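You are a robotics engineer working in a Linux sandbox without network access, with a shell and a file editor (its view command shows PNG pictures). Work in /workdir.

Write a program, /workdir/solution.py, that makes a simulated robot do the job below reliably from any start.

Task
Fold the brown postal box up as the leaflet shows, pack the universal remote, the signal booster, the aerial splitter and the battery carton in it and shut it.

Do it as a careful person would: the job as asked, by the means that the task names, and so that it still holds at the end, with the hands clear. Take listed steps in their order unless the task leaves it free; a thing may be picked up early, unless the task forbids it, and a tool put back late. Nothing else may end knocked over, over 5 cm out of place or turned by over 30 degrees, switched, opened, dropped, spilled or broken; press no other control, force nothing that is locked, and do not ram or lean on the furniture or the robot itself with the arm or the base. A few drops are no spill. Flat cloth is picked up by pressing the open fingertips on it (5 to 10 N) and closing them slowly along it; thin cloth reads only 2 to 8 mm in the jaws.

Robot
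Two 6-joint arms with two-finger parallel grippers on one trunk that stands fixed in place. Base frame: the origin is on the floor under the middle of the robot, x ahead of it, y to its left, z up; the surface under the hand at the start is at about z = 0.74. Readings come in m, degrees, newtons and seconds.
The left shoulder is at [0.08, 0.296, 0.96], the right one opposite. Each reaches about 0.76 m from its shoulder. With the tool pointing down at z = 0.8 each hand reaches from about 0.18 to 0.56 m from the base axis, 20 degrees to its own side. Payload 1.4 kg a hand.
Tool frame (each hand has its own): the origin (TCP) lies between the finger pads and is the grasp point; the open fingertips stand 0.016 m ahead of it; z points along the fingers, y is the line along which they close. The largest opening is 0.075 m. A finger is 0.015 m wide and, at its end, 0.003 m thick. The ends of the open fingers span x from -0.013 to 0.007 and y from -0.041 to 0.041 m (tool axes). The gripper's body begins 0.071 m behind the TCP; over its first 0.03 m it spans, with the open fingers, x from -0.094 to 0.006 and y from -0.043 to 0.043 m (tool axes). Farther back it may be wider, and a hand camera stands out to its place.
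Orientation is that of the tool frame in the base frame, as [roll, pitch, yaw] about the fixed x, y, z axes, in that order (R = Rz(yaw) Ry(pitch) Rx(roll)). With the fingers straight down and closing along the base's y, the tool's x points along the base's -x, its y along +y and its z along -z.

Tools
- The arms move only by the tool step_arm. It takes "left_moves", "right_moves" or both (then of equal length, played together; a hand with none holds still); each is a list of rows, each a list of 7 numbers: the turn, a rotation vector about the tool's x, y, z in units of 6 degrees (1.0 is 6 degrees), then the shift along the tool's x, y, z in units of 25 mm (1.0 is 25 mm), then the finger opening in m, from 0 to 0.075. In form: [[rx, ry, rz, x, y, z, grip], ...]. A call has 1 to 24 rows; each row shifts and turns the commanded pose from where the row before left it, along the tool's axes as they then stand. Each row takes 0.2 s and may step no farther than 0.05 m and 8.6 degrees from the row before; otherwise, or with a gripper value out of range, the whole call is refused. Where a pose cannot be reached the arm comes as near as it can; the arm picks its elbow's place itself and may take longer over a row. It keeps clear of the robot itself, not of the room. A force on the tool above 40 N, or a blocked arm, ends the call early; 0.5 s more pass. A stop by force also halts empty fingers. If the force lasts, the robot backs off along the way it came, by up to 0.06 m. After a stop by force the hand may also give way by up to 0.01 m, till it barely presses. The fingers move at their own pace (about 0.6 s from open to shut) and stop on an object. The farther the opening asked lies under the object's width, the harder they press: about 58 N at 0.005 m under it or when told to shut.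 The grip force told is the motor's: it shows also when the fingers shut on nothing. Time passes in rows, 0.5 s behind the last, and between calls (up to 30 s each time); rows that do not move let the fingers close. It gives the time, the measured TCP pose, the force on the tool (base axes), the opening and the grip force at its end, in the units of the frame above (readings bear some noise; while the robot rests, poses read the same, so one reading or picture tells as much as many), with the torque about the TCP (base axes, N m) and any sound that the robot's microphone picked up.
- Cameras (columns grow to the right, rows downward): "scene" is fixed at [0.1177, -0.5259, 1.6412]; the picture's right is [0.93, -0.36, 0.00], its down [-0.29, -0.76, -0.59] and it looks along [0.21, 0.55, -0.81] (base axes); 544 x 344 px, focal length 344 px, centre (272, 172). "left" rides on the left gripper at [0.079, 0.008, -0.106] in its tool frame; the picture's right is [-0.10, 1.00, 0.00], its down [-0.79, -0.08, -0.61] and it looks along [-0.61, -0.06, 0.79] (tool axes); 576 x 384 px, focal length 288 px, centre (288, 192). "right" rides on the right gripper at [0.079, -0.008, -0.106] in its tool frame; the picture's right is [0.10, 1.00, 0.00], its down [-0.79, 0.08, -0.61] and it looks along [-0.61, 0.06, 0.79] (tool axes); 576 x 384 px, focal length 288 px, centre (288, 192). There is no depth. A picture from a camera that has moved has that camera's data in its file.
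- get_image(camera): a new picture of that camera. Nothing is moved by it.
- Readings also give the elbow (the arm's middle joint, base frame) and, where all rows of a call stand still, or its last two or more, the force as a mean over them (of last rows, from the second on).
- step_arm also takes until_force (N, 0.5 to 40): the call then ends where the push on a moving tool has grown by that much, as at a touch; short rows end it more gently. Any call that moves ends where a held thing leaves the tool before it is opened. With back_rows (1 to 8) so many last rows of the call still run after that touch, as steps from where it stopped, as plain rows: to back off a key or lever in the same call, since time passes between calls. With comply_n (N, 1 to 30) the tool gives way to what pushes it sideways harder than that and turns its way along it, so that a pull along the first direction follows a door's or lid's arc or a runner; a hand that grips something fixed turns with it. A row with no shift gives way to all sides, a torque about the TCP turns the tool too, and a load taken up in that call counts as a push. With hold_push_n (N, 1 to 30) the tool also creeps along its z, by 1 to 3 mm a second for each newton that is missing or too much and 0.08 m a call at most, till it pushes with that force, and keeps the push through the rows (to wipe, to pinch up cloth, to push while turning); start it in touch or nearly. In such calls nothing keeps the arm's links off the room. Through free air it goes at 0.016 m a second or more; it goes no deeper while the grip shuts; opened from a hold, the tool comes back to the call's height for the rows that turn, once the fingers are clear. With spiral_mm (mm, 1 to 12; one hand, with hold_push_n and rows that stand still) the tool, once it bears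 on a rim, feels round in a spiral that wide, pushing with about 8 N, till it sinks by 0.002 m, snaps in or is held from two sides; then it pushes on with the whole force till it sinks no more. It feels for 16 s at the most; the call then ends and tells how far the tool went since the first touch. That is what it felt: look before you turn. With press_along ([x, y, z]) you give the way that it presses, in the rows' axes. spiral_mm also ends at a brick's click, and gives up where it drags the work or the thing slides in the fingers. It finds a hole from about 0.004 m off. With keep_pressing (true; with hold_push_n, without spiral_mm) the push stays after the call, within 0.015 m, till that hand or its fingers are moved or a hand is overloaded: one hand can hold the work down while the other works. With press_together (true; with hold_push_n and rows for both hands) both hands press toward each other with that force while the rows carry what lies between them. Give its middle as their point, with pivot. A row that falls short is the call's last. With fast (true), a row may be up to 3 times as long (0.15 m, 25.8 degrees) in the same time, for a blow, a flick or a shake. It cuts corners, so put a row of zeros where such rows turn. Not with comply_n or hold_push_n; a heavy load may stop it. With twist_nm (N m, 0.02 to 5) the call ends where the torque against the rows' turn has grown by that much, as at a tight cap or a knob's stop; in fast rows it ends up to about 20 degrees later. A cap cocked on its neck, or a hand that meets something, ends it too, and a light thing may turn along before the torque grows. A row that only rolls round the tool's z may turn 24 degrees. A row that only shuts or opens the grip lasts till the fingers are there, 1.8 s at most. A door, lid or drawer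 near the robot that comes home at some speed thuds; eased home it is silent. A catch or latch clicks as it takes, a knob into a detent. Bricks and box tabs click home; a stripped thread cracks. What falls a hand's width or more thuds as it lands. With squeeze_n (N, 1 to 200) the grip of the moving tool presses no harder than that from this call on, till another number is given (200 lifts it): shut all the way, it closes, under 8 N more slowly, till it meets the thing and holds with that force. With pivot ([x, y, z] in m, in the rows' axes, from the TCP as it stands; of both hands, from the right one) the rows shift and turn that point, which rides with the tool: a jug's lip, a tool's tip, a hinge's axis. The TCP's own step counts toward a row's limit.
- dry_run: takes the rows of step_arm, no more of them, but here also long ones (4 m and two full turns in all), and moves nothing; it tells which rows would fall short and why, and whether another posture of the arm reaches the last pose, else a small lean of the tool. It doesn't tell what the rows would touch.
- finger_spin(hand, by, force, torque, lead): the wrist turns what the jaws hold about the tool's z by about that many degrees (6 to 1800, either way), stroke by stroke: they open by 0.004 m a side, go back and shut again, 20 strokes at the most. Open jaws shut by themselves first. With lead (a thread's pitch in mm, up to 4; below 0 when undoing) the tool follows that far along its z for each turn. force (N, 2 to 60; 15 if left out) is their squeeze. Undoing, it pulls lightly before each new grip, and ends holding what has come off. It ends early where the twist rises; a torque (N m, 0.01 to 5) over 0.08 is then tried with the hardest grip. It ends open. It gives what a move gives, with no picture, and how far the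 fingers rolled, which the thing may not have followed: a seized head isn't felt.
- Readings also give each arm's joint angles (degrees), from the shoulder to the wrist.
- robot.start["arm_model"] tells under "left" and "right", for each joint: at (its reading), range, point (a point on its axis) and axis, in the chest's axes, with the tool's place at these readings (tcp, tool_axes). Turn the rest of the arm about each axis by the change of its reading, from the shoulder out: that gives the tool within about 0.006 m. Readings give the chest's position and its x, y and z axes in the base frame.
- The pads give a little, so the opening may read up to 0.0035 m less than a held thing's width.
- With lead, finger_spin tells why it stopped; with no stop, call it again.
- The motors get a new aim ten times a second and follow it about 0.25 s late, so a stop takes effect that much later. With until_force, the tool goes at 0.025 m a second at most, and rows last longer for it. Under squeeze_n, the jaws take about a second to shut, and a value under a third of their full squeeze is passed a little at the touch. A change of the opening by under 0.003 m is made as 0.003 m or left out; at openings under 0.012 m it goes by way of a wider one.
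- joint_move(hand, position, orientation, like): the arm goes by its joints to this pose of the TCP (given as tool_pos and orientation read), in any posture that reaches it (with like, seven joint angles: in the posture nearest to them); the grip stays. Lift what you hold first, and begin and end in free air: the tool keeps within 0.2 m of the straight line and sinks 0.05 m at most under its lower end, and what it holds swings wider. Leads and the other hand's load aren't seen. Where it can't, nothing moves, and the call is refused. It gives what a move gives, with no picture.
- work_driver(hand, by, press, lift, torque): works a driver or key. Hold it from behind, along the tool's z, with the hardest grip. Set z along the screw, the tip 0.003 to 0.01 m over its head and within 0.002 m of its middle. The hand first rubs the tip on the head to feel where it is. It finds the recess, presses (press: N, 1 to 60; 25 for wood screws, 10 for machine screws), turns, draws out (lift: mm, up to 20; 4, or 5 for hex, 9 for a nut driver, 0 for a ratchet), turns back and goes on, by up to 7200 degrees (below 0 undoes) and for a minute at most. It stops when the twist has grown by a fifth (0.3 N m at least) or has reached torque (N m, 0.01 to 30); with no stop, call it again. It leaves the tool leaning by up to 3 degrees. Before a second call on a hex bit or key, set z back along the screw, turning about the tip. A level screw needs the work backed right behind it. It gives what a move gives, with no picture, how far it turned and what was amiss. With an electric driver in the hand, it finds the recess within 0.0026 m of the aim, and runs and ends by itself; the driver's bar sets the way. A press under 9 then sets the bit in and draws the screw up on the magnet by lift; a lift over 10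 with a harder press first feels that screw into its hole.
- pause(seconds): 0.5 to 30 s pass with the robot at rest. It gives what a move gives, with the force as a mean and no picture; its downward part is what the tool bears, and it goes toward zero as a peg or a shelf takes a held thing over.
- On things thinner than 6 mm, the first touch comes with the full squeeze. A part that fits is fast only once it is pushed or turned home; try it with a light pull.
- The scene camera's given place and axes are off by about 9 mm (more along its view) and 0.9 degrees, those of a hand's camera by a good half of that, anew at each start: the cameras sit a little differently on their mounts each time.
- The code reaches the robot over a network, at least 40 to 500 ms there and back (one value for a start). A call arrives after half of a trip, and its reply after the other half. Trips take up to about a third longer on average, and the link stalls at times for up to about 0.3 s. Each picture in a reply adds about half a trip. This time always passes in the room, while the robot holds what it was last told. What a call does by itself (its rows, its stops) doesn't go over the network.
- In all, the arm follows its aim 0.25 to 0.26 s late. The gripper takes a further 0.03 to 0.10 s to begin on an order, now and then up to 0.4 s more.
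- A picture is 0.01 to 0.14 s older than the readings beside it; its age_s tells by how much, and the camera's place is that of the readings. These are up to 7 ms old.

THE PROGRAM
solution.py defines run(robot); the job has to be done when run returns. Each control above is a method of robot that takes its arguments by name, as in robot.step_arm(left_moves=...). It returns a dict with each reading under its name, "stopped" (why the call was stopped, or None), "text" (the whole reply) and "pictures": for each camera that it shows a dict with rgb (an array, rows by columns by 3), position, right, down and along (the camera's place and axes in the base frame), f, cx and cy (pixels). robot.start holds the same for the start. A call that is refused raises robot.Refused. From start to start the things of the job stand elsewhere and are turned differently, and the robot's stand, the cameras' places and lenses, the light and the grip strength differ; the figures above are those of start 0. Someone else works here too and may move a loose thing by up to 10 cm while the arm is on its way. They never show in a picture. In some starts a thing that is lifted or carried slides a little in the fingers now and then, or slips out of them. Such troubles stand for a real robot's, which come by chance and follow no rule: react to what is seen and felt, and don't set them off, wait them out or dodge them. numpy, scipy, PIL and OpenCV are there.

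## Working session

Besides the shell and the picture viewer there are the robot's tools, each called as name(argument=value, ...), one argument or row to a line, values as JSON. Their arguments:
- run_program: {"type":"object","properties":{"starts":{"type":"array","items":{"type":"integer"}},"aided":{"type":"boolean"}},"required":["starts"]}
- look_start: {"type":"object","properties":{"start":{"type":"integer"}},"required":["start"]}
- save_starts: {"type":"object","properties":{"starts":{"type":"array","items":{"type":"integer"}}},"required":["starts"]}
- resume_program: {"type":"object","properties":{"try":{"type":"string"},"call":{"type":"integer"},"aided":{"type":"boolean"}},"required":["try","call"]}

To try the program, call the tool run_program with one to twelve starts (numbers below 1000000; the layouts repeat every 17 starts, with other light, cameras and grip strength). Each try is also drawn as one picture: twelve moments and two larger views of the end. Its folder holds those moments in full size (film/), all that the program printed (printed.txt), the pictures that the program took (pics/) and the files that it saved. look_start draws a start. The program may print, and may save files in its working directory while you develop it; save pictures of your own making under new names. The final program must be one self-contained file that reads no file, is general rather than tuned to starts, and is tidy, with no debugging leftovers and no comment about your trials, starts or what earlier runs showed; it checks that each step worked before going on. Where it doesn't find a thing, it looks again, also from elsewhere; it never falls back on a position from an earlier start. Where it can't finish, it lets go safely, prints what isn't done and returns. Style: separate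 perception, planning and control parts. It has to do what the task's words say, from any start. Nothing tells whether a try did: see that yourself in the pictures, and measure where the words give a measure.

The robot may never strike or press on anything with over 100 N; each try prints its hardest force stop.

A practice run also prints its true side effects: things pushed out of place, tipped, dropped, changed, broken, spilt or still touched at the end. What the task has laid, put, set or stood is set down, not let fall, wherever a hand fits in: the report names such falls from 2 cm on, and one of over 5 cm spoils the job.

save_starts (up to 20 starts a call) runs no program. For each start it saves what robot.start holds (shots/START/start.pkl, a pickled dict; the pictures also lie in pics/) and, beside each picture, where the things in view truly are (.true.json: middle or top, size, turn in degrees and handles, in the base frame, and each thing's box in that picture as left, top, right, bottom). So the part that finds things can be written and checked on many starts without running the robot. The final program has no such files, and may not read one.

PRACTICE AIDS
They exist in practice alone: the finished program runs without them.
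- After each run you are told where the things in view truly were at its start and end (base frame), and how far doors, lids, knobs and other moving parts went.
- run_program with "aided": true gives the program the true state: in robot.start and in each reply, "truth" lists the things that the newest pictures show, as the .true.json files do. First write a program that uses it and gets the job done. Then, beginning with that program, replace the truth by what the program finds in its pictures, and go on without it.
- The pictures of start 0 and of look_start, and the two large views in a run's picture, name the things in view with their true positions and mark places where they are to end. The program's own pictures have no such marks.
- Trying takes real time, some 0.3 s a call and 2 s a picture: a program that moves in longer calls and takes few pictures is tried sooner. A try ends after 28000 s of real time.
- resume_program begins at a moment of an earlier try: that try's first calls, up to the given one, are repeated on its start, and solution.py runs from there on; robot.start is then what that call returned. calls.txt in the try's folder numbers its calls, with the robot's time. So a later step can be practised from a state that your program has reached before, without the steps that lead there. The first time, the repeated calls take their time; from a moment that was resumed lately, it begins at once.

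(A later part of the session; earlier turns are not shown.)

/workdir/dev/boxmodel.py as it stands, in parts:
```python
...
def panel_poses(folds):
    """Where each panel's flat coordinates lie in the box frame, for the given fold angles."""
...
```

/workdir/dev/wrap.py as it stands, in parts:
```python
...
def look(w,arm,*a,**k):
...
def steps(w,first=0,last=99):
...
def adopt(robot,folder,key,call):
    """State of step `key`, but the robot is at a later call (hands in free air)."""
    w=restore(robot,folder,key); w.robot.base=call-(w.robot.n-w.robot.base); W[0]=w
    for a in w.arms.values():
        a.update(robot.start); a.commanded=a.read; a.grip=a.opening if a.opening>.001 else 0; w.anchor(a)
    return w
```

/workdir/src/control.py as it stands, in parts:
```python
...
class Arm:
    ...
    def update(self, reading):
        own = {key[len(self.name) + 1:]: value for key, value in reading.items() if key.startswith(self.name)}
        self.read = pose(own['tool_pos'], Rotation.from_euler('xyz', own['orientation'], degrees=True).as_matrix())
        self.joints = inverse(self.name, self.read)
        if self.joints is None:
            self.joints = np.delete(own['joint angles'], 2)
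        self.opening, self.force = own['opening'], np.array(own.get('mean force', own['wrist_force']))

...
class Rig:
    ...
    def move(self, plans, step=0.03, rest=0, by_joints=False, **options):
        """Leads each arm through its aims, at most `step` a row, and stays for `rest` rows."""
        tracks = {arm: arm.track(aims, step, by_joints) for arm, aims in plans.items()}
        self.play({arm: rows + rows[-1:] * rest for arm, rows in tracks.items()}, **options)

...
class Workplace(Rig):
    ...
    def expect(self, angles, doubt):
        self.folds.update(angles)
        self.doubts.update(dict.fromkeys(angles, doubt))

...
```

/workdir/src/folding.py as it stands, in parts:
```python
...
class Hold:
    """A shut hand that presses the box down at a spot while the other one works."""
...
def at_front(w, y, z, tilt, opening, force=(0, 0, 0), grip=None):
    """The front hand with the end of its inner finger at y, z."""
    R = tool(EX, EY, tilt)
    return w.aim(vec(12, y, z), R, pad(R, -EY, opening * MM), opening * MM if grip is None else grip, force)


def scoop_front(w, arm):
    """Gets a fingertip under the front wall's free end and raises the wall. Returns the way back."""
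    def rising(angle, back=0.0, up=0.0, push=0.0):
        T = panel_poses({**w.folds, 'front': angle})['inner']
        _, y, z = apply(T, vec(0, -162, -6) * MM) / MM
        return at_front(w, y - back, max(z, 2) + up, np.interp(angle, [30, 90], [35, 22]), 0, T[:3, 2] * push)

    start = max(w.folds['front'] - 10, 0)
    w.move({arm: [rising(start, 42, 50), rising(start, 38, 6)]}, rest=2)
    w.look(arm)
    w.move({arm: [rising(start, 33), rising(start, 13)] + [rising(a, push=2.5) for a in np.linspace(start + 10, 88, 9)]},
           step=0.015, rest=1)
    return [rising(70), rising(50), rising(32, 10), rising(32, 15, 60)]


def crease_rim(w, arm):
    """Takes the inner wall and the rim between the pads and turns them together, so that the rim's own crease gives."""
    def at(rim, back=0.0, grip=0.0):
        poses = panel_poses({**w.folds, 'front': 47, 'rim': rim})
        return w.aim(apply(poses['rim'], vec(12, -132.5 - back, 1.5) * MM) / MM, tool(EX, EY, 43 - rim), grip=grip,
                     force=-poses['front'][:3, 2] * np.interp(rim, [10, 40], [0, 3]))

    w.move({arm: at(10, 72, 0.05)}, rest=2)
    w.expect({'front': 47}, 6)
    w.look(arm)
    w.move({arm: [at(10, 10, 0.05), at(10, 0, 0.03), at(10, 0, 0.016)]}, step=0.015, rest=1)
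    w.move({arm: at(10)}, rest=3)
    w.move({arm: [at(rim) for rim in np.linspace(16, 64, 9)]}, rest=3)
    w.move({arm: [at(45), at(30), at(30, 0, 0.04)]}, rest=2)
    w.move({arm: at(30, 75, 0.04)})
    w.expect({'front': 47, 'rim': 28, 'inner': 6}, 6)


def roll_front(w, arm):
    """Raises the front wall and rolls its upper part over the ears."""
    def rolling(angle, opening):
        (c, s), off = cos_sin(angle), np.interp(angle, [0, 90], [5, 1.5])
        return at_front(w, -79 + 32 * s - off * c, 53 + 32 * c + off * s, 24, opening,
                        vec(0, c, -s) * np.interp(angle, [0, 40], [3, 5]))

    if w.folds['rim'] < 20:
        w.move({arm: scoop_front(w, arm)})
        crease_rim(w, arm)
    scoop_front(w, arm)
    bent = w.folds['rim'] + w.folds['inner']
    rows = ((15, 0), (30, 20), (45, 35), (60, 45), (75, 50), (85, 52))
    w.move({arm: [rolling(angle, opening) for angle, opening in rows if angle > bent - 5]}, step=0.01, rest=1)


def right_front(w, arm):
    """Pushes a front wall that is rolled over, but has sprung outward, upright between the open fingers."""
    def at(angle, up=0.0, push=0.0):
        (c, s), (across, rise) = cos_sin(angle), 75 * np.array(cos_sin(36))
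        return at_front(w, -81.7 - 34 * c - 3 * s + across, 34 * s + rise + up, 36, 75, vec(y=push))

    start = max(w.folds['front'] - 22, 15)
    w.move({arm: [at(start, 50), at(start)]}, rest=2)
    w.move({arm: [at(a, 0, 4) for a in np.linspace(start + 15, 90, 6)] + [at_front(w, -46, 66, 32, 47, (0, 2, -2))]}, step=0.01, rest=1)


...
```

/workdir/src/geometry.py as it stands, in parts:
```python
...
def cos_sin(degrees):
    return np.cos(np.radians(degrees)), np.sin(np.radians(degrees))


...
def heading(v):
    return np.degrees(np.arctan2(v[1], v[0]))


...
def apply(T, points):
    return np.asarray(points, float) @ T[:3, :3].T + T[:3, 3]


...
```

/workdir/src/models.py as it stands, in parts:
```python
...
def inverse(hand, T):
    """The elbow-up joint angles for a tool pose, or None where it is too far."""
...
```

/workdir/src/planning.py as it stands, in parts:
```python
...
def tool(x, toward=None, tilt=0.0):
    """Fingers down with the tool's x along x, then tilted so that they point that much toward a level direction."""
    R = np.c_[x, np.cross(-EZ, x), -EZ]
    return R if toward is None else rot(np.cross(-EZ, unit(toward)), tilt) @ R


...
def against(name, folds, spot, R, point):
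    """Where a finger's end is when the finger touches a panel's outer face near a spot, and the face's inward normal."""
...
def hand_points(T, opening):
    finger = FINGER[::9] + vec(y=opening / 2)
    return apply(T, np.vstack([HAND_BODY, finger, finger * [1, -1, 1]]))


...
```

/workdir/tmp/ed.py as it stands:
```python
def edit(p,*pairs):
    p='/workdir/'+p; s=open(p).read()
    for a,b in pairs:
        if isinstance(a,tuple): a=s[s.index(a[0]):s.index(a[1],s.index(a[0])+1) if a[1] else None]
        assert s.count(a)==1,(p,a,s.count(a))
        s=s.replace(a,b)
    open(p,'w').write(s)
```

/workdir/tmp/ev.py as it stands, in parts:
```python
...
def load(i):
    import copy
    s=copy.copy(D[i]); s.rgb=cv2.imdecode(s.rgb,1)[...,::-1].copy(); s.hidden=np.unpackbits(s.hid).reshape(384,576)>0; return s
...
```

View /workdir/runs/064_start41/film.png

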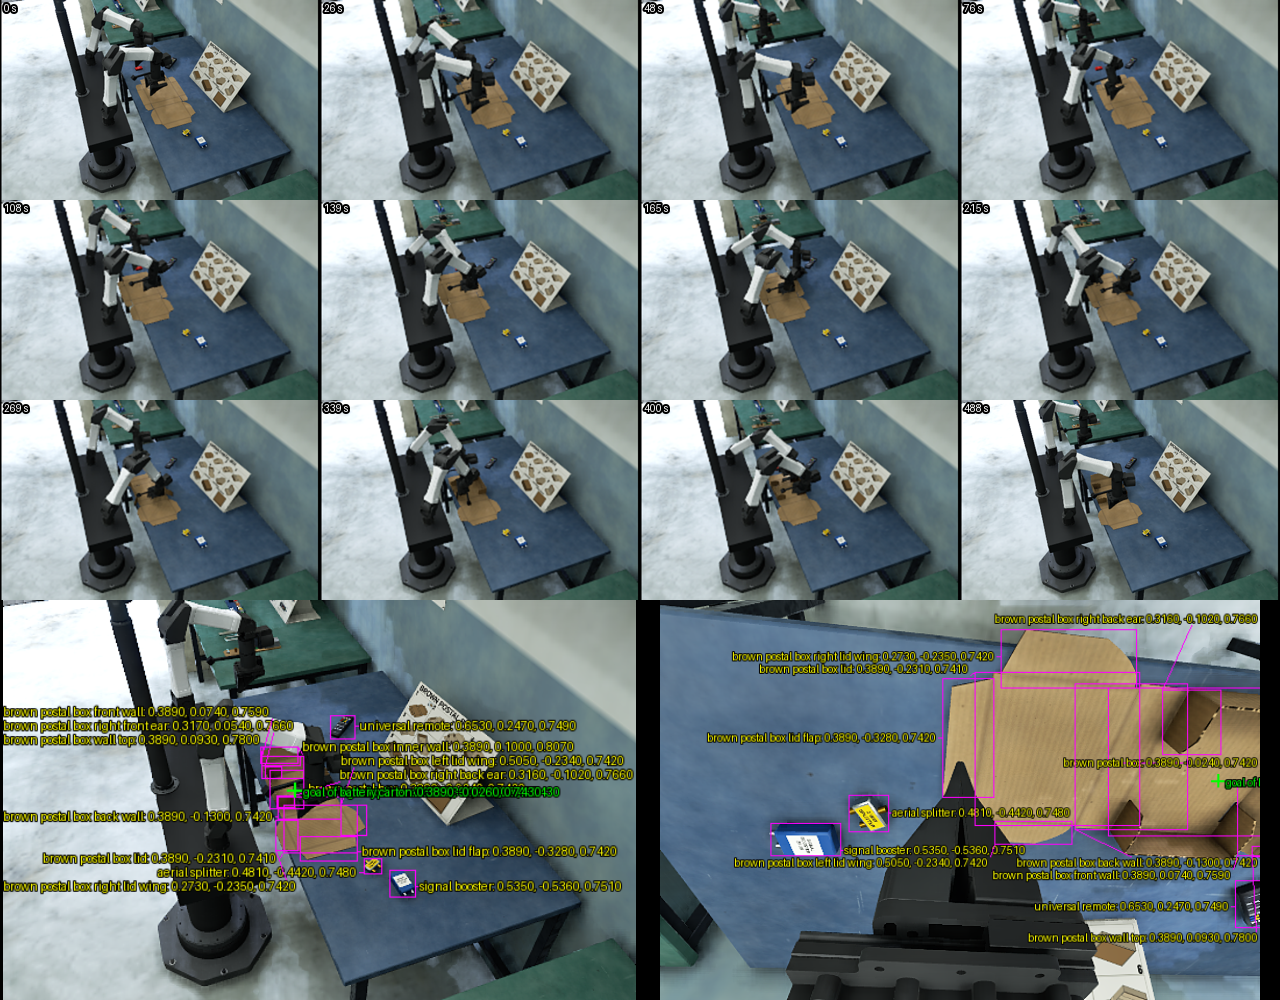

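```bash
cd /workdir; python - <<'E'
import sys; sys.path.insert(0,'tmp')
from ed import edit
edit('src/folding.py',
(('def scoop_front(w, arm):','def crease_rim'), '''def scoop_front(w, arm, opening):
    """Gets a fingertip under the front wall's free end and raises the wall, opening the jaws. Returns the way back."""
    def rising(angle, back=0.0, up=0.0, push=0.0):
        T = panel_poses({**w.folds, 'front': angle})['inner']
        _, y, z = apply(T, vec(0, -162 + 4 * (opening > 0), -6) * MM) / MM
        tilt, wide = np.interp(angle, [30, 90], [35, 44 if opening else 22]), np.interp(angle, [45, 88], [0, opening])
        return at_front(w, y - back, max(z, 2) + up, tilt, wide, T[:3, 2] * push)

    start = max(w.folds['front'] - 10, 0)
    w.move({arm: [rising(start, 42, 50), rising(start, 38, 6)]}, rest=2)
    w.look(arm)
    w.move({arm: [rising(start, 33), rising(start, 13)] + [rising(a, push=2.5) for a in np.linspace(start + 10, 88, 9)]},
           step=0.015, rest=1)
    return [rising(70), rising(50), rising(32, 10), rising(32, 15, 60)]


'''),
("    w.expect({'front': 47}, 6)\n","    w.expect({'front': 41, 'rim': w.folds['rim'] + 2, 'inner': w.folds['inner'] + 3}, 4)\n"),
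("{'front': 47, 'rim': 28, 'inner': 6}, 6","{'front': 40, 'rim': 28, 'inner': 9}, 5"),
(('def roll_front(w, arm):','def right_front'), '''def roll_front(w, arm):
    """Raises the front wall and, with the outer finger against it, rolls its upper part over the ears."""
    def rolling(angle, outer):
        (c, s), off = cos_sin(angle), np.interp(angle, [0, 90], [5, 1.5])
        y, z = -79 + 29 * s - off * c, 53 + 29 * c + off * s
        span = y - outer, z - 37
        return at_front(w, y, z, heading(span), np.hypot(*span), vec(0, c, -s) * 5 + vec(y=2))

    if w.folds['rim'] < 20:
        w.move({arm: scoop_front(w, arm, 0)})
        crease_rim(w, arm)
    scoop_front(w, arm, 56)
    rows = ((30, -108), (45, -96), (60, -88), (75, -86), (86, -86))
    w.move({arm: [rolling(*row) for row in rows if row[0] > w.folds['rim'] + w.folds['inner'] - 5]}, step=0.006, rest=1)


'''))
E
```

```text
(no output)
```

resume_program(
  try="063_start41",
  call=178,
  aided=true,
)

```text
start 41: the program ran to its end; ended at 526 s after 87 calls; force stops 0; side effects: none; picture: runs/065_start41/film.png
truly, at the start (base frame, m): brown postal box middle [0.467, -0.047, 0.741], turned -179.0 degrees; universal remote middle [0.653, 0.247, 0.749], turned -47.0 degrees; brown postal box inside top [0.467, -0.048, 0.743], turned -179.0 degrees; signal booster middle [0.535, -0.536, 0.751], turned 4.0 degrees; aerial splitter middle [0.481, -0.442, 0.748], turned 26.0 degrees; battery carton middle [0.398, 0.268, 0.748], turned 91.0 degrees; brown postal box right front ear middle [0.339, 0.059, 0.741], turned to -0.0 degrees (shut 90.0, open 0.0); brown postal box right lid wing middle [0.354, -0.259, 0.741], turned to 0.0 degrees (shut 90.0, open 0.0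); brown postal box right back ear middle [0.342, -0.154, 0.741], turned to 0.0 degrees (shut 90.0, open 0.0); brown postal box right side middle [0.34, -0.048, 0.741], turned to 0.0 degrees (shut 90.0, open 0.0); brown postal box wall top middle [0.465, 0.087, 0.741], turned to -0.0 degrees (shut 90.0, open 0.0); brown postal box front wall middle [0.465, 0.06, 0.741], turned to -0.0 degrees (shut 90.0, open 0.0); brown postal box inner wall middle [0.464, 0.115, 0.741], turned to -0.0 degrees (shut 90.0, open 0.0); brown postal box lid middle [0.47, -0.254, 0.741], turned to 0.0 degrees (shut 90.0, open 0.0); brown postal box back wall middle [0.468, -0.153, 0.741], turned to -0.0 degrees (shut 90.0, open 0.0); brown postal box lid flap middle [0.471, -0.35, 0.741], turned to 0.0 degrees (shut 90.0, open 0.0)
truly, at the end (base frame, m): brown postal box middle [0.39, 0.007, 0.741], turned -179.0 degrees; universal remote middle [0.653, 0.247, 0.749], turned -47.0 degrees; brown postal box inside top [0.39, 0.005, 0.743], turned -179.0 degrees; signal booster middle [0.535, -0.536, 0.751], turned 4.0 degrees; aerial splitter middle [0.481, -0.442, 0.748], turned 26.0 degrees; battery carton middle [0.398, 0.268, 0.748], turned 91.0 degrees; brown postal box lid flap middle [0.397, -0.297, 0.742], turned to 0.0 degrees (shut 90.0, open 0.0); brown postal box right lid wing middle [0.279, -0.206, 0.742], turned to 0.1 degrees (shut 90.0, open 0.0); brown postal box lid middle [0.394, -0.2, 0.742], turned to -0.0 degrees (shut 90.0, open 0.0); brown postal box wall top middle [0.388, 0.086, 0.79], turned to 92.3 degrees (shut 90.0, open 0.0); brown postal box right back ear middle [0.318, -0.073, 0.766], turned to 90.3 degrees (shut 90.0, open 0.0); brown postal box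 left lid wing middle [0.51, -0.201, 0.742], turned to 0.1 degrees (shut 90.0, open 0.0); brown postal box front wall middle [0.388, 0.089, 0.766], turned to 89.4 degrees (shut 90.0, open 0.0); brown postal box back wall middle [0.392, -0.099, 0.742], turned to 0.0 degrees (shut 90.0, open 0.0); brown postal box inner wall middle [0.388, 0.082, 0.766], turned to 86.9 degrees (shut 90.0, open 0.0); brown postal box left back ear middle [0.465, -0.068, 0.765], turned to 93.3 degrees (shut 90.0, open 0.0)
truly, parts that move: brown postal box right front ear turns from 90 (shut) to 0 (open) degrees: -0 at the start, -0 to 91.8 on the way, 89.6 at the end; brown postal box right lid wing turns from 90 (shut) to 0 (open) degrees: 0 at the start, 0 to 0.1 on the way, 0.1 at the end; brown postal box right back ear turns from 90 (shut) to 0 (open) degrees: 0 at the start, 0 to 90.7 on the way, 90.3 at the end; brown postal box right side turns from 90 (shut) to 0 (open) degrees: 0 at the start, 0 to 90.8 on the way, 90.7 at the end; brown postal box wall top turns from 90 (shut) to 0 (open) degrees: -0 at the start, -0 to 97.4 on the way, 92.3 at the end; brown postal box front wall turns from 90 (shut) to 0 (open) degrees: -0 at the start, -0.1 to 90.6 on the way, 89.4 at the end; brown postal box inner wall turns from 90 (shut) to 0 (open) degrees: -0 at the start, -0 to 110.8 on the way, 86.9 at the end; brown postal box lid turns from 90 (shut) to 0 (open) degrees: 0 at the start, 0 to 0 on the way, -0 at the end
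OK 5 [] fear+=90 front=89 fear-=90 side+=91 rim=92 bear+=90 inner=87 side-=92 bear-=93
```

```bash
cd /workdir; W=190 tmp/lg 065_start41 196 270
```

```text
 [197] t417 roll_front/scoop_front 14 l p[378.9 91.1 100] F[-4 4 1] o0.0 >> inner=22 rim=15 front=79 
 [199] t421 fold_front/roll_front 8 l p[381.8 177.6 115.3] F[0 -2 -2] o0.0 >> inner=14 rim=8 front=40 
 [201] t423 roll_front/crease_rim 3 l p[377.3 165.9 114.1] F[3 0 -1] o49.7 >> inner=14 rim=8 front=40 
 [202] LOOK l sup 173 ag 2 shift [-0.2 -0.3 1.4] dbox [0.1 0.5] be [0.8 1.5] 0.0 | true inner=14 bear+=90 side+=91 rim=8 bear-=93 front=40 fear+=90 side-=92 fear-=92 | off {'rim': 3}
 [204] t428 roll_front/crease_rim 8 l p[376.9 128.6 53.3] F[0 1 1] o15.9 >> inner=14 rim=8 front=42 
 [206] t431 roll_front/crease_rim 4 l p[377 129.7 52.4] F[-2 1 0] o2.3 G60 >> rim=6 inner=6 front=47 
 [208] t435 roll_front/crease_rim 12 l p[375.1 116.3 55.3] F[-0 3 4] o2.3 G60 >> rim=58 inner=6 front=48 
 [210] t438 roll_front/crease_rim 8 l p[375.2 129.9 51.4] F[4 -1 -1] o40.3 >> inner=9 rim=29 front=40 
 [212] t441 roll_front/crease_rim 3 l p[381.4 144.1 122.6] F[-1 -0 -2] o40.3 >> inner=9 rim=29 front=40 
 [214] t444 roll_front/scoop_front 7 l p[377.3 194.6 68] F[-1 -0 1] o0.0 >> inner=9 rim=29 front=40 
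 [215] LOOK l sup 124 ag 7 shift [0.3 -0.5 1.3] dbox [0.5 -0.7] be [0.3 1.8] -0.2 | true inner=9 rim=29 bear+=90 side+=91 front=40 bear-=93 fear+=90 side-=92 fear-=92 | off {}
 [217] t450 roll_front/scoop_front 14 l p[377.1 111.6 70.9] F[-1 2 3] o56.2 >> rim=43 inner=19 front=72 
 [219] t454 fold_front/roll_front 9 l p[377.7 79.4 59.4] F[-1 1 2] o40.6 >> rim=62 inner=28 front=90 
 [221] t456 fold_front/tuck_front 5 l p[377.8 75.9 48.7] F[-4 1 5] o39.5 >> rim=86 inner=28 front=91 
 [223] t460 fold_front/tuck_front 8 l p[377 72.9 26.3] F[-4 4 5] o34.3 G3 >> inner=52 front=89 rim=97 
 [225] t463 fold_front/tuck_front 5 l p[377.2 79.1 27.1] F[-0 -0 1] o21.1 G13 >> inner=82 front=89 rim=83 stopped in row 5 (left hand): the held thing left the tool; the commanded pose is no
 [227] t465 fold_front/tuck_front 1 l p[376.9 79.2 27] F[5 -1 3] o20.8 G10 r p[370.1 -14.9 13.5] F[3 -4 20] o0.0 >> inner=82 front=89 rim=83 
 [229] t468 fold_front/lock_front 8 l p[377.1 85.1 26.8] F[3 -1 3] o8.3 G50 >> front=90 inner=111 rim=69 
 [231] t472 lock_front/let_go 4 l p[377.2 83.5 25.9] F[-3 3 1] o16.1 >> inner=98 front=89 rim=74 
 [233] t474 lock_front/let_go 1 l p[377.2 83.4 25.9] F[-3 2 1] o16.1 >> inner=98 front=89 rim=74 
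 [235] t476 fold_front/lock_front 2 l p[377.2 83.6 28.2] F[1 -1 -4] o16.4 >> inner=97 front=89 rim=74 
 [237] t480 fold_front/lock_front 8 l p[376.8 85.7 29] F[3 -2 -0] o8.8 G17 >> front=90 inner=110 rim=70 
 [239] t484 fold_front/lock_front 11 l p[376.6 86.3 19.7] F[0 -0 14] o9.4 G12 CLICK*2 >> front=90 inner=100 rim=80 
 [241] t486 fold_front/lock_front 2 l p[376.2 85 21.8] F[2 -0 -0] o9.1 G10 >> front=90 inner=100 rim=80 
 [243] t488 lock_front/let_go 4 l p[375.7 84.6 23.4] F[1 -1 -2] o22.1 >> front=90 inner=99 rim=80 
 [245] t490 lock_front/let_go 1 l p[375.8 84.5 23.5] F[2 -1 -2] o22.1 >> front=90 inner=99 rim=80 
 [247] t494 fold_front/lock_front 7 l p[376.3 84.4 85.6] F[1 0 -2] o22.1 >> rim=80 inner=99 front=90 
 [249] t497 fold_front/lock_front 8 l p[373.6 81.7 82.1] F[4 -2 -1] o0.0 >> rim=80 inner=99 front=90 
 [251] t502 fold_front/lock_front 14 l p[372.1 83.2 65.2] F[-1 -0 25] o0.0 >> rim=92 inner=87 front=90 
 [253] t504 fold_front/lock_front 3 l p[375.6 79.3 86.5] F[-1 1 -1] o0.0 >> rim=92 inner=87 front=89 
 [255] t506 lock_front/rise 1 l p[377.9 78.1 107.2] F[1 0 -2] o0.0 >> rim=92 inner=87 front=89 
 [256] t509 fold_front/__exit__ 5 r p[370 -16 20.2] F[1 0 -3] o0.0 
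 [257] t510 fold_front/__exit__ 4 r p[373.4 -36.6 107.1] F[1 1 -2] o0.0 
 [258] t512 stand_by/rise 1 r p[370.5 -37.5 107.3] F[1 1 -0] o0.0 
 [259] t514 stand_by/reach 8 r p[294.1 -346.6 201.1] F[2 0 1] o0.0 
 [260] ANCHOR right [1.3 0.6 0.7]
 [261] t519 fold_front/look_over 10 l p[288.5 26.4 218.2] F[-1 0 -2] o74.9 
 [262] ANCHOR left [0.2 -0.7 -2.3]
 [263] LOOK l sup 264 ag 8 shift [0.2 0.5 0.7] dbox [-2.8 -2.1] be [-2.4 -0.4] 0.2 | true side+=91 fear+=90 rim=92 bear+=90 inner=87 front=89 fear-=90 | off {}
 [264] t522 stand_by/rise 1 l p[289.6 25.4 220.5] F[-0 0 -1] o74.9 
 [265] t525 stand_by/reach 9 l p[285.1 347.8 202.2] F[3 2 -0] o74.9 
== [265] t525 5 folding and locking the front wall: box(394,7,-89) fear+=90 front=89 fear-=90 side+=91 rim=92 bear+=90 inner=87 side-=92 bear-=93
```

```bash
cd /workdir
cat > solution.py <<'E'
import sys; sys.path.insert(0,'/workdir/dev')
from wrap import *
def run(robot):
    job.ATTEMPTS=1
    TRACE.update({'crease_rim':'right','roll_front':'right','tuck_front':'right'}); TRACE_KEYS.extend(['front','rim','inner'])
    w=adopt(robot,'054_start13',5,187); w.expect({'inner':13},4); steps(w,5,5)
E
W=200 tmp/lg 063_start33 135 185
```

```text
 [135] t228 raise_side/__exit__ 5 r p[398.7 -10.8 30.8] F[3 1 -2] o0.0 
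 [136] t229 raise_side/__exit__ 4 r p[403.8 -30.6 117.9] F[0 1 -2] o0.0 
== [136] t229 2 raising the near side: box(414,34,-89) bear+=-36 fear+=-36 side+=88 fear-=-24 side-=86 bear-=-20
 [137] t231 carry_out/fold_ears 4 l p[388.7 231.7 132.8] F[4 0 -0] o75.0 
 [138] t232 fold_ears/__enter__ 1 r p[385.2 -18.5 98.6] F[-1 -1 2] o0.0 
 [139] t233 fold_ears/__enter__ 3 r p[386.8 -16.7 36.1] F[-0 -0 1] o0.0 
 [140] t235 fold_ears/__enter__ 9 r p[387.6 -19 20] F[-2 -1 21] o0.0 
 [141] t237 fold_ears/fold_ear 6 l p[521.4 155.4 92.1] F[-3 0 0] o64.3 
 [142] LOOK l sup 115 ag 1 shift [0.1 -0.3 1.2] dbox [0 -0.8] be [0.7 -1.9] -0.8 | true fear-=-24 bear+=-36 side+=88 side-=86 bear-=-20 | off {}
 [143] t243 fold_ears/fold_ear 24 l p[481.5 109.4 24.2] F[-4 2 3] o13.5 
 [144] t244 fold_ears/fold_ear 2 l p[481.9 109.3 24.3] F[-5 1 1] o13.5 
 [145] t247 fold_ears/fold_ear 10 l p[455.4 154.1 98.5] F[1 -1 -2] o13.6 
 [146] LOOK l sup 128 ag 1 shift [0.2 -0.5 1.3] dbox [0.2 -2.1] be [0.9 -4] -0.9 | true fear-=88 bear+=-36 side+=88 side-=76 bear-=-20 | off {}
 [147] t250 fold_ears/fold_ear 7 l p[276.8 145.5 85.4] F[4 0 -1] o64.8 
 [148] LOOK l sup 118 ag 0 shift [0.6 0.5 1] dbox [0.4 2.1] be [1.2 -1.9] -1.0 | true fear+=-36 bear+=-36 side+=88 bear-=-20 side-=76 | off {}
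 [149] t255 fold_ears/fold_ear 24 l p[321.2 103.5 29] F[3 -0 -1] o14.0 
 [150] t256 fold_ears/fold_ear 1 l p[321.2 103.5 29.1] F[4 0 -1] o14.0 
 [151] t259 fold_ears/fold_ear 10 l p[342.2 144.9 95.8] F[-1 0 -2] o14.1 
 [152] LOOK l sup 130 ag 1 shift [-0.2 -0.2 1.1] dbox [-0.7 -1.1] be [0.6 -3] -1.0 | true fear+=89 bear+=-36 side+=79 bear-=-20 side-=76 | off {}
 [153] t261 fold_ears/rise 1 l p[342.5 146.2 107.5] F[1 -1 -2] o14.1 
 [154] t262 fold_ears/__exit__ 5 r p[389.5 -13.8 30.4] F[0 0 -3] o0.0 
 [155] t264 fold_ears/__exit__ 4 r p[393.7 -33.2 117.8] F[0 -0 -2] o0.0 
 [156] t267 carry_out/fold_ears 12 r p[415.7 -116.8 136.4] F[2 1 -1] o0.0 
 [157] t270 fold_ears/__enter__ 11 l p[382.5 95.2 93.9] F[-4 1 1] o0.0 
 [158] t271 fold_ears/__enter__ 3 l p[380.9 95.4 33.2] F[0 1 2] o0.0 
 [159] t273 fold_ears/__enter__ 8 l p[382.4 99.8 15.8] F[-2 1 20] o0.0 
 [160] t275 fold_ears/fold_ear 7 r p[537.7 -33.8 89] F[-9 -2 -0] o65.0 
 [161] LOOK r sup 77 ag 0 shift [0.2 -0.1 0.3] dbox [1 -0.2] be [2.6 -2.3] -0.5 | true bear-=-20 fear+=89 side+=79 fear-=89 side-=79 bear+=-36 | off {}
 [162] t281 fold_ears/fold_ear 24 r p[487.9 9.6 43.4] F[-4 -2 2] o13.9 
 [163] t282 fold_ears/fold_ear 1 r p[488.1 9.6 43.5] F[-5 -2 2] o13.9 
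 [164] t285 fold_ears/fold_ear 11 r p[472.3 -38.7 111.9] F[-4 -0 -1] o14.0 
 [165] LOOK r sup 101 ag 1 shift [0 0.5 0.3] dbox [-0.5 2.5] be [2.1 0.2] -0.3 | true fear+=89 bear-=89 side+=79 fear-=88 side-=80 | off {}
 [166] t288 fold_ears/fold_ear 7 r p[284.1 -46.6 86.9] F[3 2 -2] o65.0 
 [167] LOOK r sup 66 ag 4 shift [-0 -0.4 -1] dbox [-0.8 -0.8] be [1.3 -0.6] -0.3 | true bear+=-36 fear+=89 side+=79 fear-=88 side-=80 bear-=89 | off {}
 [168] t293 fold_ears/fold_ear 24 r p[339.7 -35 34.3] F[2 1 -1] o13.9 stopped in row 22 (left hand): the force on the tool passed its limit at 40 N (the readings are from after the stop); the commande
TROUBLE folding the ears in: stopped in row 22 (left hand): the force on the tool passed its limit at 40 N (the readings are from after the stop); the commanded pose is now the measured one [('fold_ea
 [169] t294 free_hands/withdraw 3 l p[384.4 104 19] F[-3 0 4] o0.0 r p[345.3 -36.9 33.6] F[2 -0 -1] o25.9 
 [170] t296 free_hands/withdraw 5 l p[383 128.9 58.6] F[4 -0 -1] o0.0 r p[356.8 -62 75.5] F[1 0 -3] o25.9 
 [171] t298 free_hands/rise 4 l p[388.3 126.3 159] F[1 0 -1] o0.0 r p[361.1 -58.9 165.7] F[1 0 -2] o25.9 
 [172] t298 stand_by/rise 1 l p[385.9 126 158.7] F[-3 1 0] o0.0 
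 [173] t300 stand_by/reach 6 l p[272.9 347.6 203.7] F[3 -0 1] o0.0 
 [174] ANCHOR left [-1.4 -0.2 0.6]
 [175] t302 stand_by/rise 1 r p[356.3 -60.7 164.8] F[3 2 0] o25.9 
 [176] t306 stand_by/reach 13 r p[307.9 -337 197.6] F[1 -0 -1] o25.9 
 [177] ANCHOR right [1.9 -0.3 -1]
 [178] t309 look_closely/look_over 11 r p[311.5 -47.5 221.3] F[-4 -3 -2] o74.8 
 [179] LOOK r sup 242 ag 24 shift [0.3 -0.1 0.2] dbox [-5.1 -12] be [-1.2 0.2] -0.7 | true bear+=52 side+=85 bear-=89 fear+=88 | off {'bear+': -38}
 [180] t311 stand_by/rise 1 r p[311.1 -48.3 220.6] F[2 2 2] o74.8 
 [181] t313 stand_by/reach 8 r p[298.6 -337 196.7] F[3 -1 1] o74.8 
 [182] t316 look_closely/look_over 11 l p[315.9 86.1 222.5] F[-4 4 -2] o74.8 
 [183] LOOK l sup 265 ag 6 shift [0.2 -0.1 0.3] dbox [1.1 -0.8] be [-0.1 -0.6] -0.8 | true side+=85 fear+=88 bear+=52 fear-=88 bear-=89 | off {'bear+': -38}
 [184] t317 stand_by/rise 1 l p[316.1 86.2 222.6] F[-1 0 0] o74.8 
 [185] t319 stand_by/reach 8 l p[266.6 349 202.8] F[2 0 0] o74.8 
```

resume_program(
  try="054_start13",
  call=187,
  aided=true,
)

```text
start 13: the program ran to its end; ended at 406 s after 62 calls; force stops 0; side effects: none; picture: runs/066_start13/film.png
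truly, at the start (base frame, m): brown postal box middle [0.487, 0.007, 0.741], turned -171.0 degrees; universal remote middle [0.593, 0.29, 0.749], turned 134.0 degrees; brown postal box inside top [0.487, 0.005, 0.743], turned -171.0 degrees; signal booster middle [0.435, -0.37, 0.751], turned -108.0 degrees; aerial splitter middle [0.392, -0.464, 0.748], turned 79.0 degrees; battery carton middle [0.455, 0.29, 0.748], turned -10.0 degrees; brown postal box right front ear middle [0.346, 0.094, 0.741], turned to -0.0 degrees (shut 90.0, open 0.0); brown postal box right lid wing middle [0.404, -0.219, 0.741], turned to 0.0 degrees (shut 90.0, open 0.0); brown postal box right back ear middle [0.378, -0.117, 0.741], turned to 0.0 degrees (shut 90.0, open 0.0); brown postal box right side middle [0.362, -0.012, 0.741], turned to 0.0 degrees (shut 90.0, open 0.0); brown postal box front wall middle [0.471, 0.112, 0.741], turned to -0.0 degrees (shut 90.0, open 0.0); brown postal box wall top middle [0.467, 0.139, 0.741], turned to -0.0 degrees (shut 90.0, open 0.0); brown postal box inner wall middle [0.463, 0.166, 0.741], turned to -0.0 degrees (shut 90.0, open 0.0); brown postal box lid middle [0.518, -0.198, 0.741], turned to 0.0 degrees (shut 90.0, open 0.0); brown postal box back wall middle [0.503, -0.098, 0.741], turned to -0.0 degrees (shut 90.0, open 0.0); brown postal box lid flap middle [0.532, -0.294, 0.741], turned to 0.0 degrees (shut 90.0, open 0.0)
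truly, at the end (base frame, m): brown postal box middle [0.405, 0.043, 0.741], turned -178.0 degrees; universal remote middle [0.593, 0.29, 0.749], turned 134.0 degrees; brown postal box inside top [0.405, 0.042, 0.743], turned -178.0 degrees; signal booster middle [0.435, -0.37, 0.751], turned -108.0 degrees; aerial splitter middle [0.392, -0.464, 0.748], turned 79.0 degrees; battery carton middle [0.455, 0.346, 0.748], turned 1.0 degrees; brown postal box lid flap middle [0.415, -0.26, 0.742], turned to 0.2 degrees (shut 90.0, open 0.0); brown postal box right lid wing middle [0.296, -0.17, 0.742], turned to 0.1 degrees (shut 90.0, open 0.0); brown postal box lid middle [0.412, -0.164, 0.741], turned to 0.0 degrees (shut 90.0, open 0.0); brown postal box wall top middle [0.403, 0.122, 0.79], turned to 90.7 degrees (shut 90.0, open 0.0); brown postal box front wall middle [0.403, 0.125, 0.766], turned to 89.4 degrees (shut 90.0, open 0.0); brown postal box inner wall middle [0.403, 0.118, 0.766], turned to 88.4 degrees (shut 90.0, open 0.0); brown postal box right back ear middle [0.334, -0.038, 0.766], turned to 87.4 degrees (shut 90.0, open 0.0); brown postal box right side middle [0.304, 0.04, 0.766], turned to 89.4 degrees (shut 90.0, open 0.0); brown postal box left lid wing middle [0.528, -0.163, 0.742], turned to 0.1 degrees (shut 90.0, open 0.0); brown postal box back wall middle [0.409, -0.063, 0.741], turned to -0.0 degrees (shut 90.0, open 0.0)
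truly, parts that move: brown postal box right front ear turns from 90 (shut) to 0 (open) degrees: -0 at the start, -0 to 90.5 on the way, 89.6 at the end; brown postal box right lid wing turns from 90 (shut) to 0 (open) degrees: 0 at the start, 0 to 0.1 on the way, 0.1 at the end; brown postal box right back ear turns from 90 (shut) to 0 (open) degrees: 0 at the start, 0 to 87.4 on the way, 87.4 at the end; brown postal box right side turns from 90 (shut) to 0 (open) degrees: 0 at the start, 0 to 90 on the way, 89.4 at the end; brown postal box front wall turns from 90 (shut) to 0 (open) degrees: -0 at the start, -0 to 90.5 on the way, 89.4 at the end; brown postal box wall top turns from 90 (shut) to 0 (open) degrees: -0 at the start, -0 to 97.3 on the way, 90.7 at the end; brown postal box inner wall turns from 90 (shut) to 0 (open) degrees: -0 at the start, -0 to 107 on the way, 88.4 at the end; brown postal box lid turns from 90 (shut) to 0 (open) degrees: 0 at the start, 0 to 0 on the way, 0 at the end
OK 5 [] inner=88 rim=91 front=89 fear+=90 bear+=87 fear-=90 bear-=91 side+=89 side-=90
```

```bash
cd /workdir; grep -h "stopped" runs/04[4-9]*/log.txt runs/05[04]*/log.txt runs/06[13]*/log.txt | grep -v "held thing" | grep -v TROUBLE | sed -E 's/\(the readings.*//; s/ +/ /g' | cut -c1-220; echo; for r in runs/054_* runs/061_* runs/063_*; do echo -n "${r#runs/} "; grep "fold_ear 24" $r/log.txt | sed -E 's/.* ([lr]) p\[([^]]*)\] F\[([^]]*)\].*/\1[\3]/; s/ +/ /g; s/\.//g' | tr '\n' ' '; grep "== .* 3 fold" $r/log.txt | sed -E 's/.*box/box/' | cut -c1-120; echo; done | grep -v '^$'
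```

```text
 [211] t330 fold_front/lock_front 8 l p[389. 117. 63.6] F[ 4. -1. 14.] o36.3 >> rim=79 inner=32 front=79 fear+=89 side+=89 fear-=89 side-=89 stopped in row 6 (left hand): the force on the tool passed its limit at 48 N 
FAILED Trouble('stopped in row 6 (left hand): the force on the tool passed its limit at 48 N 
 [210] t292 start/lift_edge 8 l p[474.4 84.3 32.3] F[ 2. -3. 9.] o74.7 stopped in row 1 (left hand): the force on the tool passed its limit at 40 N 
 [256] t435 start/lift_edge 11 r p[ 503.7 -188.9 20. ] F[-1. 1. 6.] o74.7 stopped in row 10 (right hand): the force on the tool passed its limit at 40 N 
 [210] t365 fold_front/lock_front 12 l p[389.3 116.9 68.4] F[ 1. -2. 12.] o39.8 stopped in row 12 (left hand): the force on the tool passed its limit at 55 N 
 [183] t382 fold_ears/fold_ear 24 r p[332.3 -80.4 32.1] F[-0. -5. 10.] o14.3 G16 stopped in row 22 (right hand): the force on the tool passed its limit at 44 N 
 [168] t293 fold_ears/fold_ear 24 r p[339.7 -35. 34.3] F[ 2. 1. -1.] o13.9 stopped in row 22 (left hand): the force on the tool passed its limit at 40 N 
 [92] t163 start/lift_edge 11 l p[452.7 58.9 18.6] F[-4. 2. 5.] o74.6 stopped in row 11 (left hand): the force on the tool passed its limit at 49 N 

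054_start11 l[-4 2 2] l[1 0 0] r[-4 -2 1] r[ 1 -0 1] box(385,46,-85) bear+=89 fear+=90 bear-=88 side+=77 side-=89 fear-=86
054_start12 l[-4 2 1] l[ 3 -1 -0] r[0 0 2] r[2 0 0] box(410,33,-89) bear+=89 bear-=92 fear+=91 side+=79 side-=82 fear-=92
054_start13 l[-4 2 2] l[2 0 2] r[-4 -3 1] r[-2 -2 1] box(417,35,-89) bear+=88 fear+=88 side+=78 side-=83 fear-=87 bear-=92
054_start14 l[-5 2 2] l[ 1 -0 -0] r[-4 -2 0] r[ 0 -1 0] box(399,20,-89) fear+=88 bear+=90 bear-=90 side+=78 side-=80 fear-=90
054_start15 l[-1 1 2] l[ 3 -1 0] r[-4 -3 1] r[-2 -2 1] box(397,36,-91) fear+=90 side+=77 bear+=88 side-=83 bear-=89 fear-=89
054_start16 l[-4 3 1] l[ 1 -0 0] r[-6 -1 1] r[-0 -5 10] r[1 1 0] box(417,4,-91) bear+=87 fear+=89 side+=78 fear-=92 side-=82 bear-=93
054_start6 l[-4 2 1] l[0 1 1] r[-4 -2 1] r[ 1 -0 -0] box(395,31,-90) fear+=89 side+=79 bear+=88 side-=80 bear-=91 fear-=91
054_start8 l[-0 1 0] l[1 0 1] r[-5 -3 1] r[ 2 -1 0] box(394,35,-90) bear+=87 fear+=89 side+=77 bear-=89 side-=81 fear-=89
061_start20 l[-4 2 3] l[1 0 1] r[-4 -3 2] r[ 0 -0 1] box(402,30,-90) fear+=86 bear-=91 side+=78 bear+=88 side-=81 fear-=90
061_start21 l[-4 1 2] l[ 1 1 -0] r[-2 -1 2] r[ 0 -1 2] box(417,7,-89) fear+=92 side+=77 bear+=88 side-=79 bear-=91 fear-=90
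061_start23 l[-4 1 1] l[ 2 0 -1] r[-4 -2 1] r[ 0 -0 2] box(394,38,-89) fear+=91 side+=78 bear+=88 side-=82 bear-=91 fear-=89
061_start24 
061_start25 
061_start26 l[-4 2 2] l[ 2 -1 -0] r[-3 -3 1] r[-2 -1 1] box(388,37,-89) fear+=91 side+=75 bear+=88 bear-=90 side-=82 fear-=87
063_start27 r[-2 -1 2] r[ 3 -0 -2] l[-4 2 2] l[ 0 -0 0] box(392,-33,89) bear+=90 side+=79 fear+=92 bear-=92 side-=80 fear-=92
063_start29 l[-2 2 2] l[ 3 -0 -1] r[-5 -2 2] r[-1 -2 1] box(414,33,-89) bear+=87 bear-=91 fear+=90 side+=77 side-=85 fear-=90
063_start31 l[-2 2 2] l[ 2 -1 -2] r[-1 -0 1] r[-2 -2 1] box(398,21,-90) fear+=94 bear+=90 bear-=91 side+=78 side-=80 fear-=90
063_start32 l[-4 3 2] l[2 0 0] r[-4 -2 2] r[ 0 -0 2] box(393,38,-90) fear+=90 side+=77 bear+=85 side-=84 bear-=92 fear-=88
063_start33 l[-4 2 3] l[ 3 -0 -1] r[-4 -2 2] r[ 2 1 -1] box(414,32,-90) bear+=52 fear+=88 side+=85 fear-=88 side-=85 bear-=89
063_start41 l[ 0 -1 1] l[-0 1 1] r[-4 -2 2] r[-2 -0 1] box(392,8,-89) bear+=91 fear+=90 side+=79 side-=83 fear-=93 bear-=94
063_start42 l[-4 1 2] l[2 0 0] r[-4 -3 1] r[ 1 -0 0] box(397,32,-90) bear+=88 fear+=92 side+=77 bear-=92 side-=81 fear-=90
063_start43 l[-4 2 2] l[ 2 -0 -1] r[-4 -2 2] r[ 1 -0 1] box(397,32,-91) fear+=90 side+=78 bear+=90 bear-=90 side-=81 fear-=92
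```

```bash
cd /workdir; for r in 063_start29 063_start33 054_start16 054_start13 061_start21; do grep "fold_ear 24" runs/$r/log.txt | sed -n 4p | cut -c1-100; done; W=170 tmp/lg 054_start16 180 200; cat > tmp/earsim.py <<'E'
import sys; sys.path.insert(0,'/workdir/src')
from job import *
import pickle
np.set_printoptions(precision=1,suppress=True,linewidth=200)
n,blob=pickle.load(open('/workdir/runs/%s/states.pkl'%sys.argv[1],'rb'))[3]
w=pickle.loads(blob); w.folds['side+']=float(sys.argv[2])
s,end=1,1; name,side='back ear+','side+'; arm=w.lid_hand
def at(angle, up=0.0, push=0.0, opening=None):
    lean = np.interp(angle, [50, 150], [5, -14]) + np.interp(angle, [30, 70, 110, 150], [0, 1, 1, 0]) * (90 - w.folds[side])
    R = rot(EY, s * lean) @ tool(end * EY, -end * EY, 38)
    opening = opening or np.interp(angle, [-30, 10, 70, 110], [0.065, 0.04, 0.03, 0.014])
    point = pad(R, vec(-s), opening)
    spot = (s * 116, end * np.interp(angle, [10, 60, 110, 150], [122, 117, 117, 121]))
    place, normal = against(name, {**w.folds, name: angle}, spot, R, point)
    return w.aim(place + vec(z=up), R, point, opening, normal * push),place,lean
H=Hold(w,w.front_hand,vec(22,-32)).at(3).T
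hp=hand_points(H,0)
from scipy.spatial import cKDTree
for a in np.r_[np.arange(-40,100,14),np.linspace(100,160,6)]:
    aim,place,lean=at(a); P=hand_points(aim.T,aim.grip)
    d=cKDTree(hp).query(P)[0].min()
    T=w.box@panel_poses({**w.folds,name:a})[name]
    inner=FINGER*[1,-np.sign(aim.point[1]),1]-vec(y=aim.point[1]); loc=apply(inv(T)@aim.T,inner)/MM
    tip=apply(inv(T)@aim.T,aim.point*[1,-1,1])/MM
    print(int(a),place,'lean %.0f op %.0f'%(lean,aim.grip/MM),'q',inverse(arm.name,aim.T),'hands %.0f'%(d/MM),'inner tip on ear',tip)
E
python tmp/earsim.py 063_start33 79
```

```text
  [169] t276 fold_ears/fold_ear 24  r p[332.3   2.2  36.7] F[-1. -2.  1.] o13.7   
  [168] t293 fold_ears/fold_ear 24  r p[339.7 -35.   34.3] F[ 2.  1. -1.] o13.9 stopped in row 22 (l
  [183] t382 fold_ears/fold_ear 24  r p[332.3 -80.4  32.1] F[-0. -5. 10.] o14.3 G16 stopped in row 2
  [156] t270 fold_ears/fold_ear 24  r p[327.2 -10.5  29.3] F[-2. -2.  1.] o13.9   
  [160] t309 fold_ears/fold_ear 24  r p[342.2 -32.6  33. ] F[ 0. -1.  2.] o14.1   
 [180] LOOK r sup 99 ag 1 shift [-0.3 0.5 -0.1] dbox [-1 2.3] be [1.5 0.7] -1.0 | true fear+=89 bear-=93 side+=75 fear-=92 side-=81 | off {'bear-': 86}
 [181] t376 fold_ears/fold_ear 7 r p[282.8 -62.6 82.9] F[3 1 -2] o65.1 
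 [182] LOOK r sup 63 ag 2 shift [0.2 -0.4 -0.4] dbox [-0.1 -0.9] be [1.3 -0.1] -0.8 | true bear+=-29 fear+=89 side+=75 fear-=93 side-=82 | off {}
 [183] t382 fold_ears/fold_ear 24 r p[332.3 -80.4 32.1] F[-0 -5 10] o14.3 G16 stopped in row 22 (right hand): the force on the tool passed its limit at 44 N (the readings
TROUBLE folding the ears in: stopped in row 22 (right hand): the force on the tool passed its limit at 44 N (the readings are from after the stop); the commanded pose is 
 [184] t384 free_hands/withdraw 3 l p[391.8 81.8 18.1] F[4 3 7] o0.0 r p[337.5 -72.3 31.3] F[-3 -3 2] o26.8 
 [185] t386 free_hands/withdraw 5 l p[389.8 104.8 56.7] F[1 -0 -1] o0.0 r p[352.2 -84.6 71.9] F[0 0 -2] o26.8 
 [186] t388 free_hands/rise 4 l p[391.8 103.2 160.8] F[-0 1 -2] o0.0 r p[359 -81.1 161.9] F[0 0 -2] o26.8 
 [187] t389 stand_by/rise 1 l p[389.9 102.3 160.5] F[-1 1 0] o0.0 
 [188] t391 stand_by/reach 7 l p[274.8 345.6 201.2] F[2 1 0] o0.0 
 [189] ANCHOR left [0.4 -0 -0.5]
 [190] t394 stand_by/rise 1 r p[360.9 -79.8 161.3] F[4 2 1] o26.8 
 [191] t397 stand_by/reach 12 r p[306.9 -333.2 183.8] F[2 -1 1] o26.8 
 [192] ANCHOR right [3.7 1.2 -1.1]
 [193] t401 look_closely/look_over 10 r p[309.8 -69.8 217.6] F[-3 -2 -0] o74.8 
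 [194] LOOK r sup 260 ag 21 shift [0.1 -0.1 0.4] dbox [-21.1 -14.9] be [-0.4 -0.5] -0.0 | true bear+=20 side+=88 bear-=93 fear+=89 | off {'bear+': -30}
 [195] t403 stand_by/rise 1 r p[307.7 -71 215.6] F[2 2 1] o74.8 
 [196] t406 stand_by/reach 7 r p[298.7 -335.7 197.1] F[4 -0 1] o74.8 
 [197] t409 look_closely/look_over 11 l p[331.9 62.9 224.4] F[-4 3 -1] o75.0 
 [198] LOOK l sup 263 ag 11 shift [-0 -0.3 0.5] dbox [-0.4 -1.5] be [-0.8 -2] 0.1 | true side+=88 fear+=89 bear+=20 fear-=92 bear-=93 | off {'side+': 83, 'bear+': -30}
 [199] t411 stand_by/rise 1 l p[330.5 60.9 224.5] F[-3 4 -0] o75.0 
 [200] t414 stand_by/reach 8 l p[263.5 348.7 202.2] F[2 1 0] o75.0 
-40 [142.8 102.4   8.2] lean 5 op 65 q [ 33.4  21.3 142.2  -9.9  61.2 -52.1] hands 119 inner tip on ear [109.2  80.4  36.5]
-26 [131.9 113.2  10.4] lean 5 op 62 q [ 30.5  21.3 141.   -7.2  60.  -55.2] hands 127 inner tip on ear [109.5  94.8  47.4]
-12 [119.5 119.7  12.8] lean 5 op 54 q [ 28.5  21.4 139.7  -5.   59.2 -57.2] hands 133 inner tip on ear [110.4 110.9  47.2]
2 [107.8 122.2  15.1] lean 5 op 45 q [ 27.4  21.8 138.1  -3.2  58.7 -58.4] hands 135 inner tip on ear [111.3 123.6  41.1]
16 [ 99.2 121.6  16.7] lean 5 op 39 q [ 27.   22.3 136.6  -2.   58.6 -58.9] hands 135 inner tip on ear [111.9 132.1  31.8]
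30 [ 91.  118.6  18.3] lean 5 op 37 q [ 26.9  23.1 134.6  -0.8  58.5 -59. ] hands 132 inner tip on ear [112.2 138.2  24.6]
44 [ 82.5 112.9  20. ] lean 9 op 34 q [ 28.3  22.5 136.   -5.2  60.7 -58.4] hands 129 inner tip on ear [114.7 142.4  18.1]
58 [ 76.2 106.   21.2] lean 11 op 32 q [ 29.6  22.5 136.4  -8.   62.3 -57.6] hands 123 inner tip on ear [116.1 144.3  10.1]
72 [70.9 98.9 22.2] lean 12 op 29 q [ 30.6  23.1 135.3  -8.5  63.  -56.9] hands 116 inner tip on ear [116.4 144.8   1.4]
86 [67.  90.5 23. ] lean 9 op 24 q [ 31.1  24.8 131.7  -4.8  62.1 -55.6] hands 108 inner tip on ear [115.2 140.5  -6.4]
100 [65.3 80.8 23.3] lean 6 op 18 q [ 31.9  26.4 128.3  -1.5  61.3 -54.1] hands 98 inner tip on ear [114.6 134.7 -11. ]
112 [65.7 71.6 23.2] lean 4 op 14 q [ 32.7  28.  125.2   1.7  60.3 -52.5] hands 90 inner tip on ear [114.2 130.1 -12.2]
124 [68.  61.3 22.8] lean -2 op 14 q [ 32.9  31.2 119.1   8.5  57.6 -51. ] hands 78 inner tip on ear [112.9 129.7 -12.7]
136 [71.9 52.8 22. ] lean -7 op 14 q [ 33.   34.5 113.4  14.9  54.9 -49.7] hands 67 inner tip on ear [111.6 128.8 -14. ]
148 [78.  44.9 20.8] lean -13 op 14 q [ 33.1  37.9 108.3  20.7  52.  -48.5] hands 56 inner tip on ear [110.3 127.6 -14.4]
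160 [86.1 39.6 19.3] lean -14 op 14 q [ 34.2  38.  108.9  19.8  51.8 -47. ] hands 50 inner tip on ear [110.1 125.3 -14.6]
```

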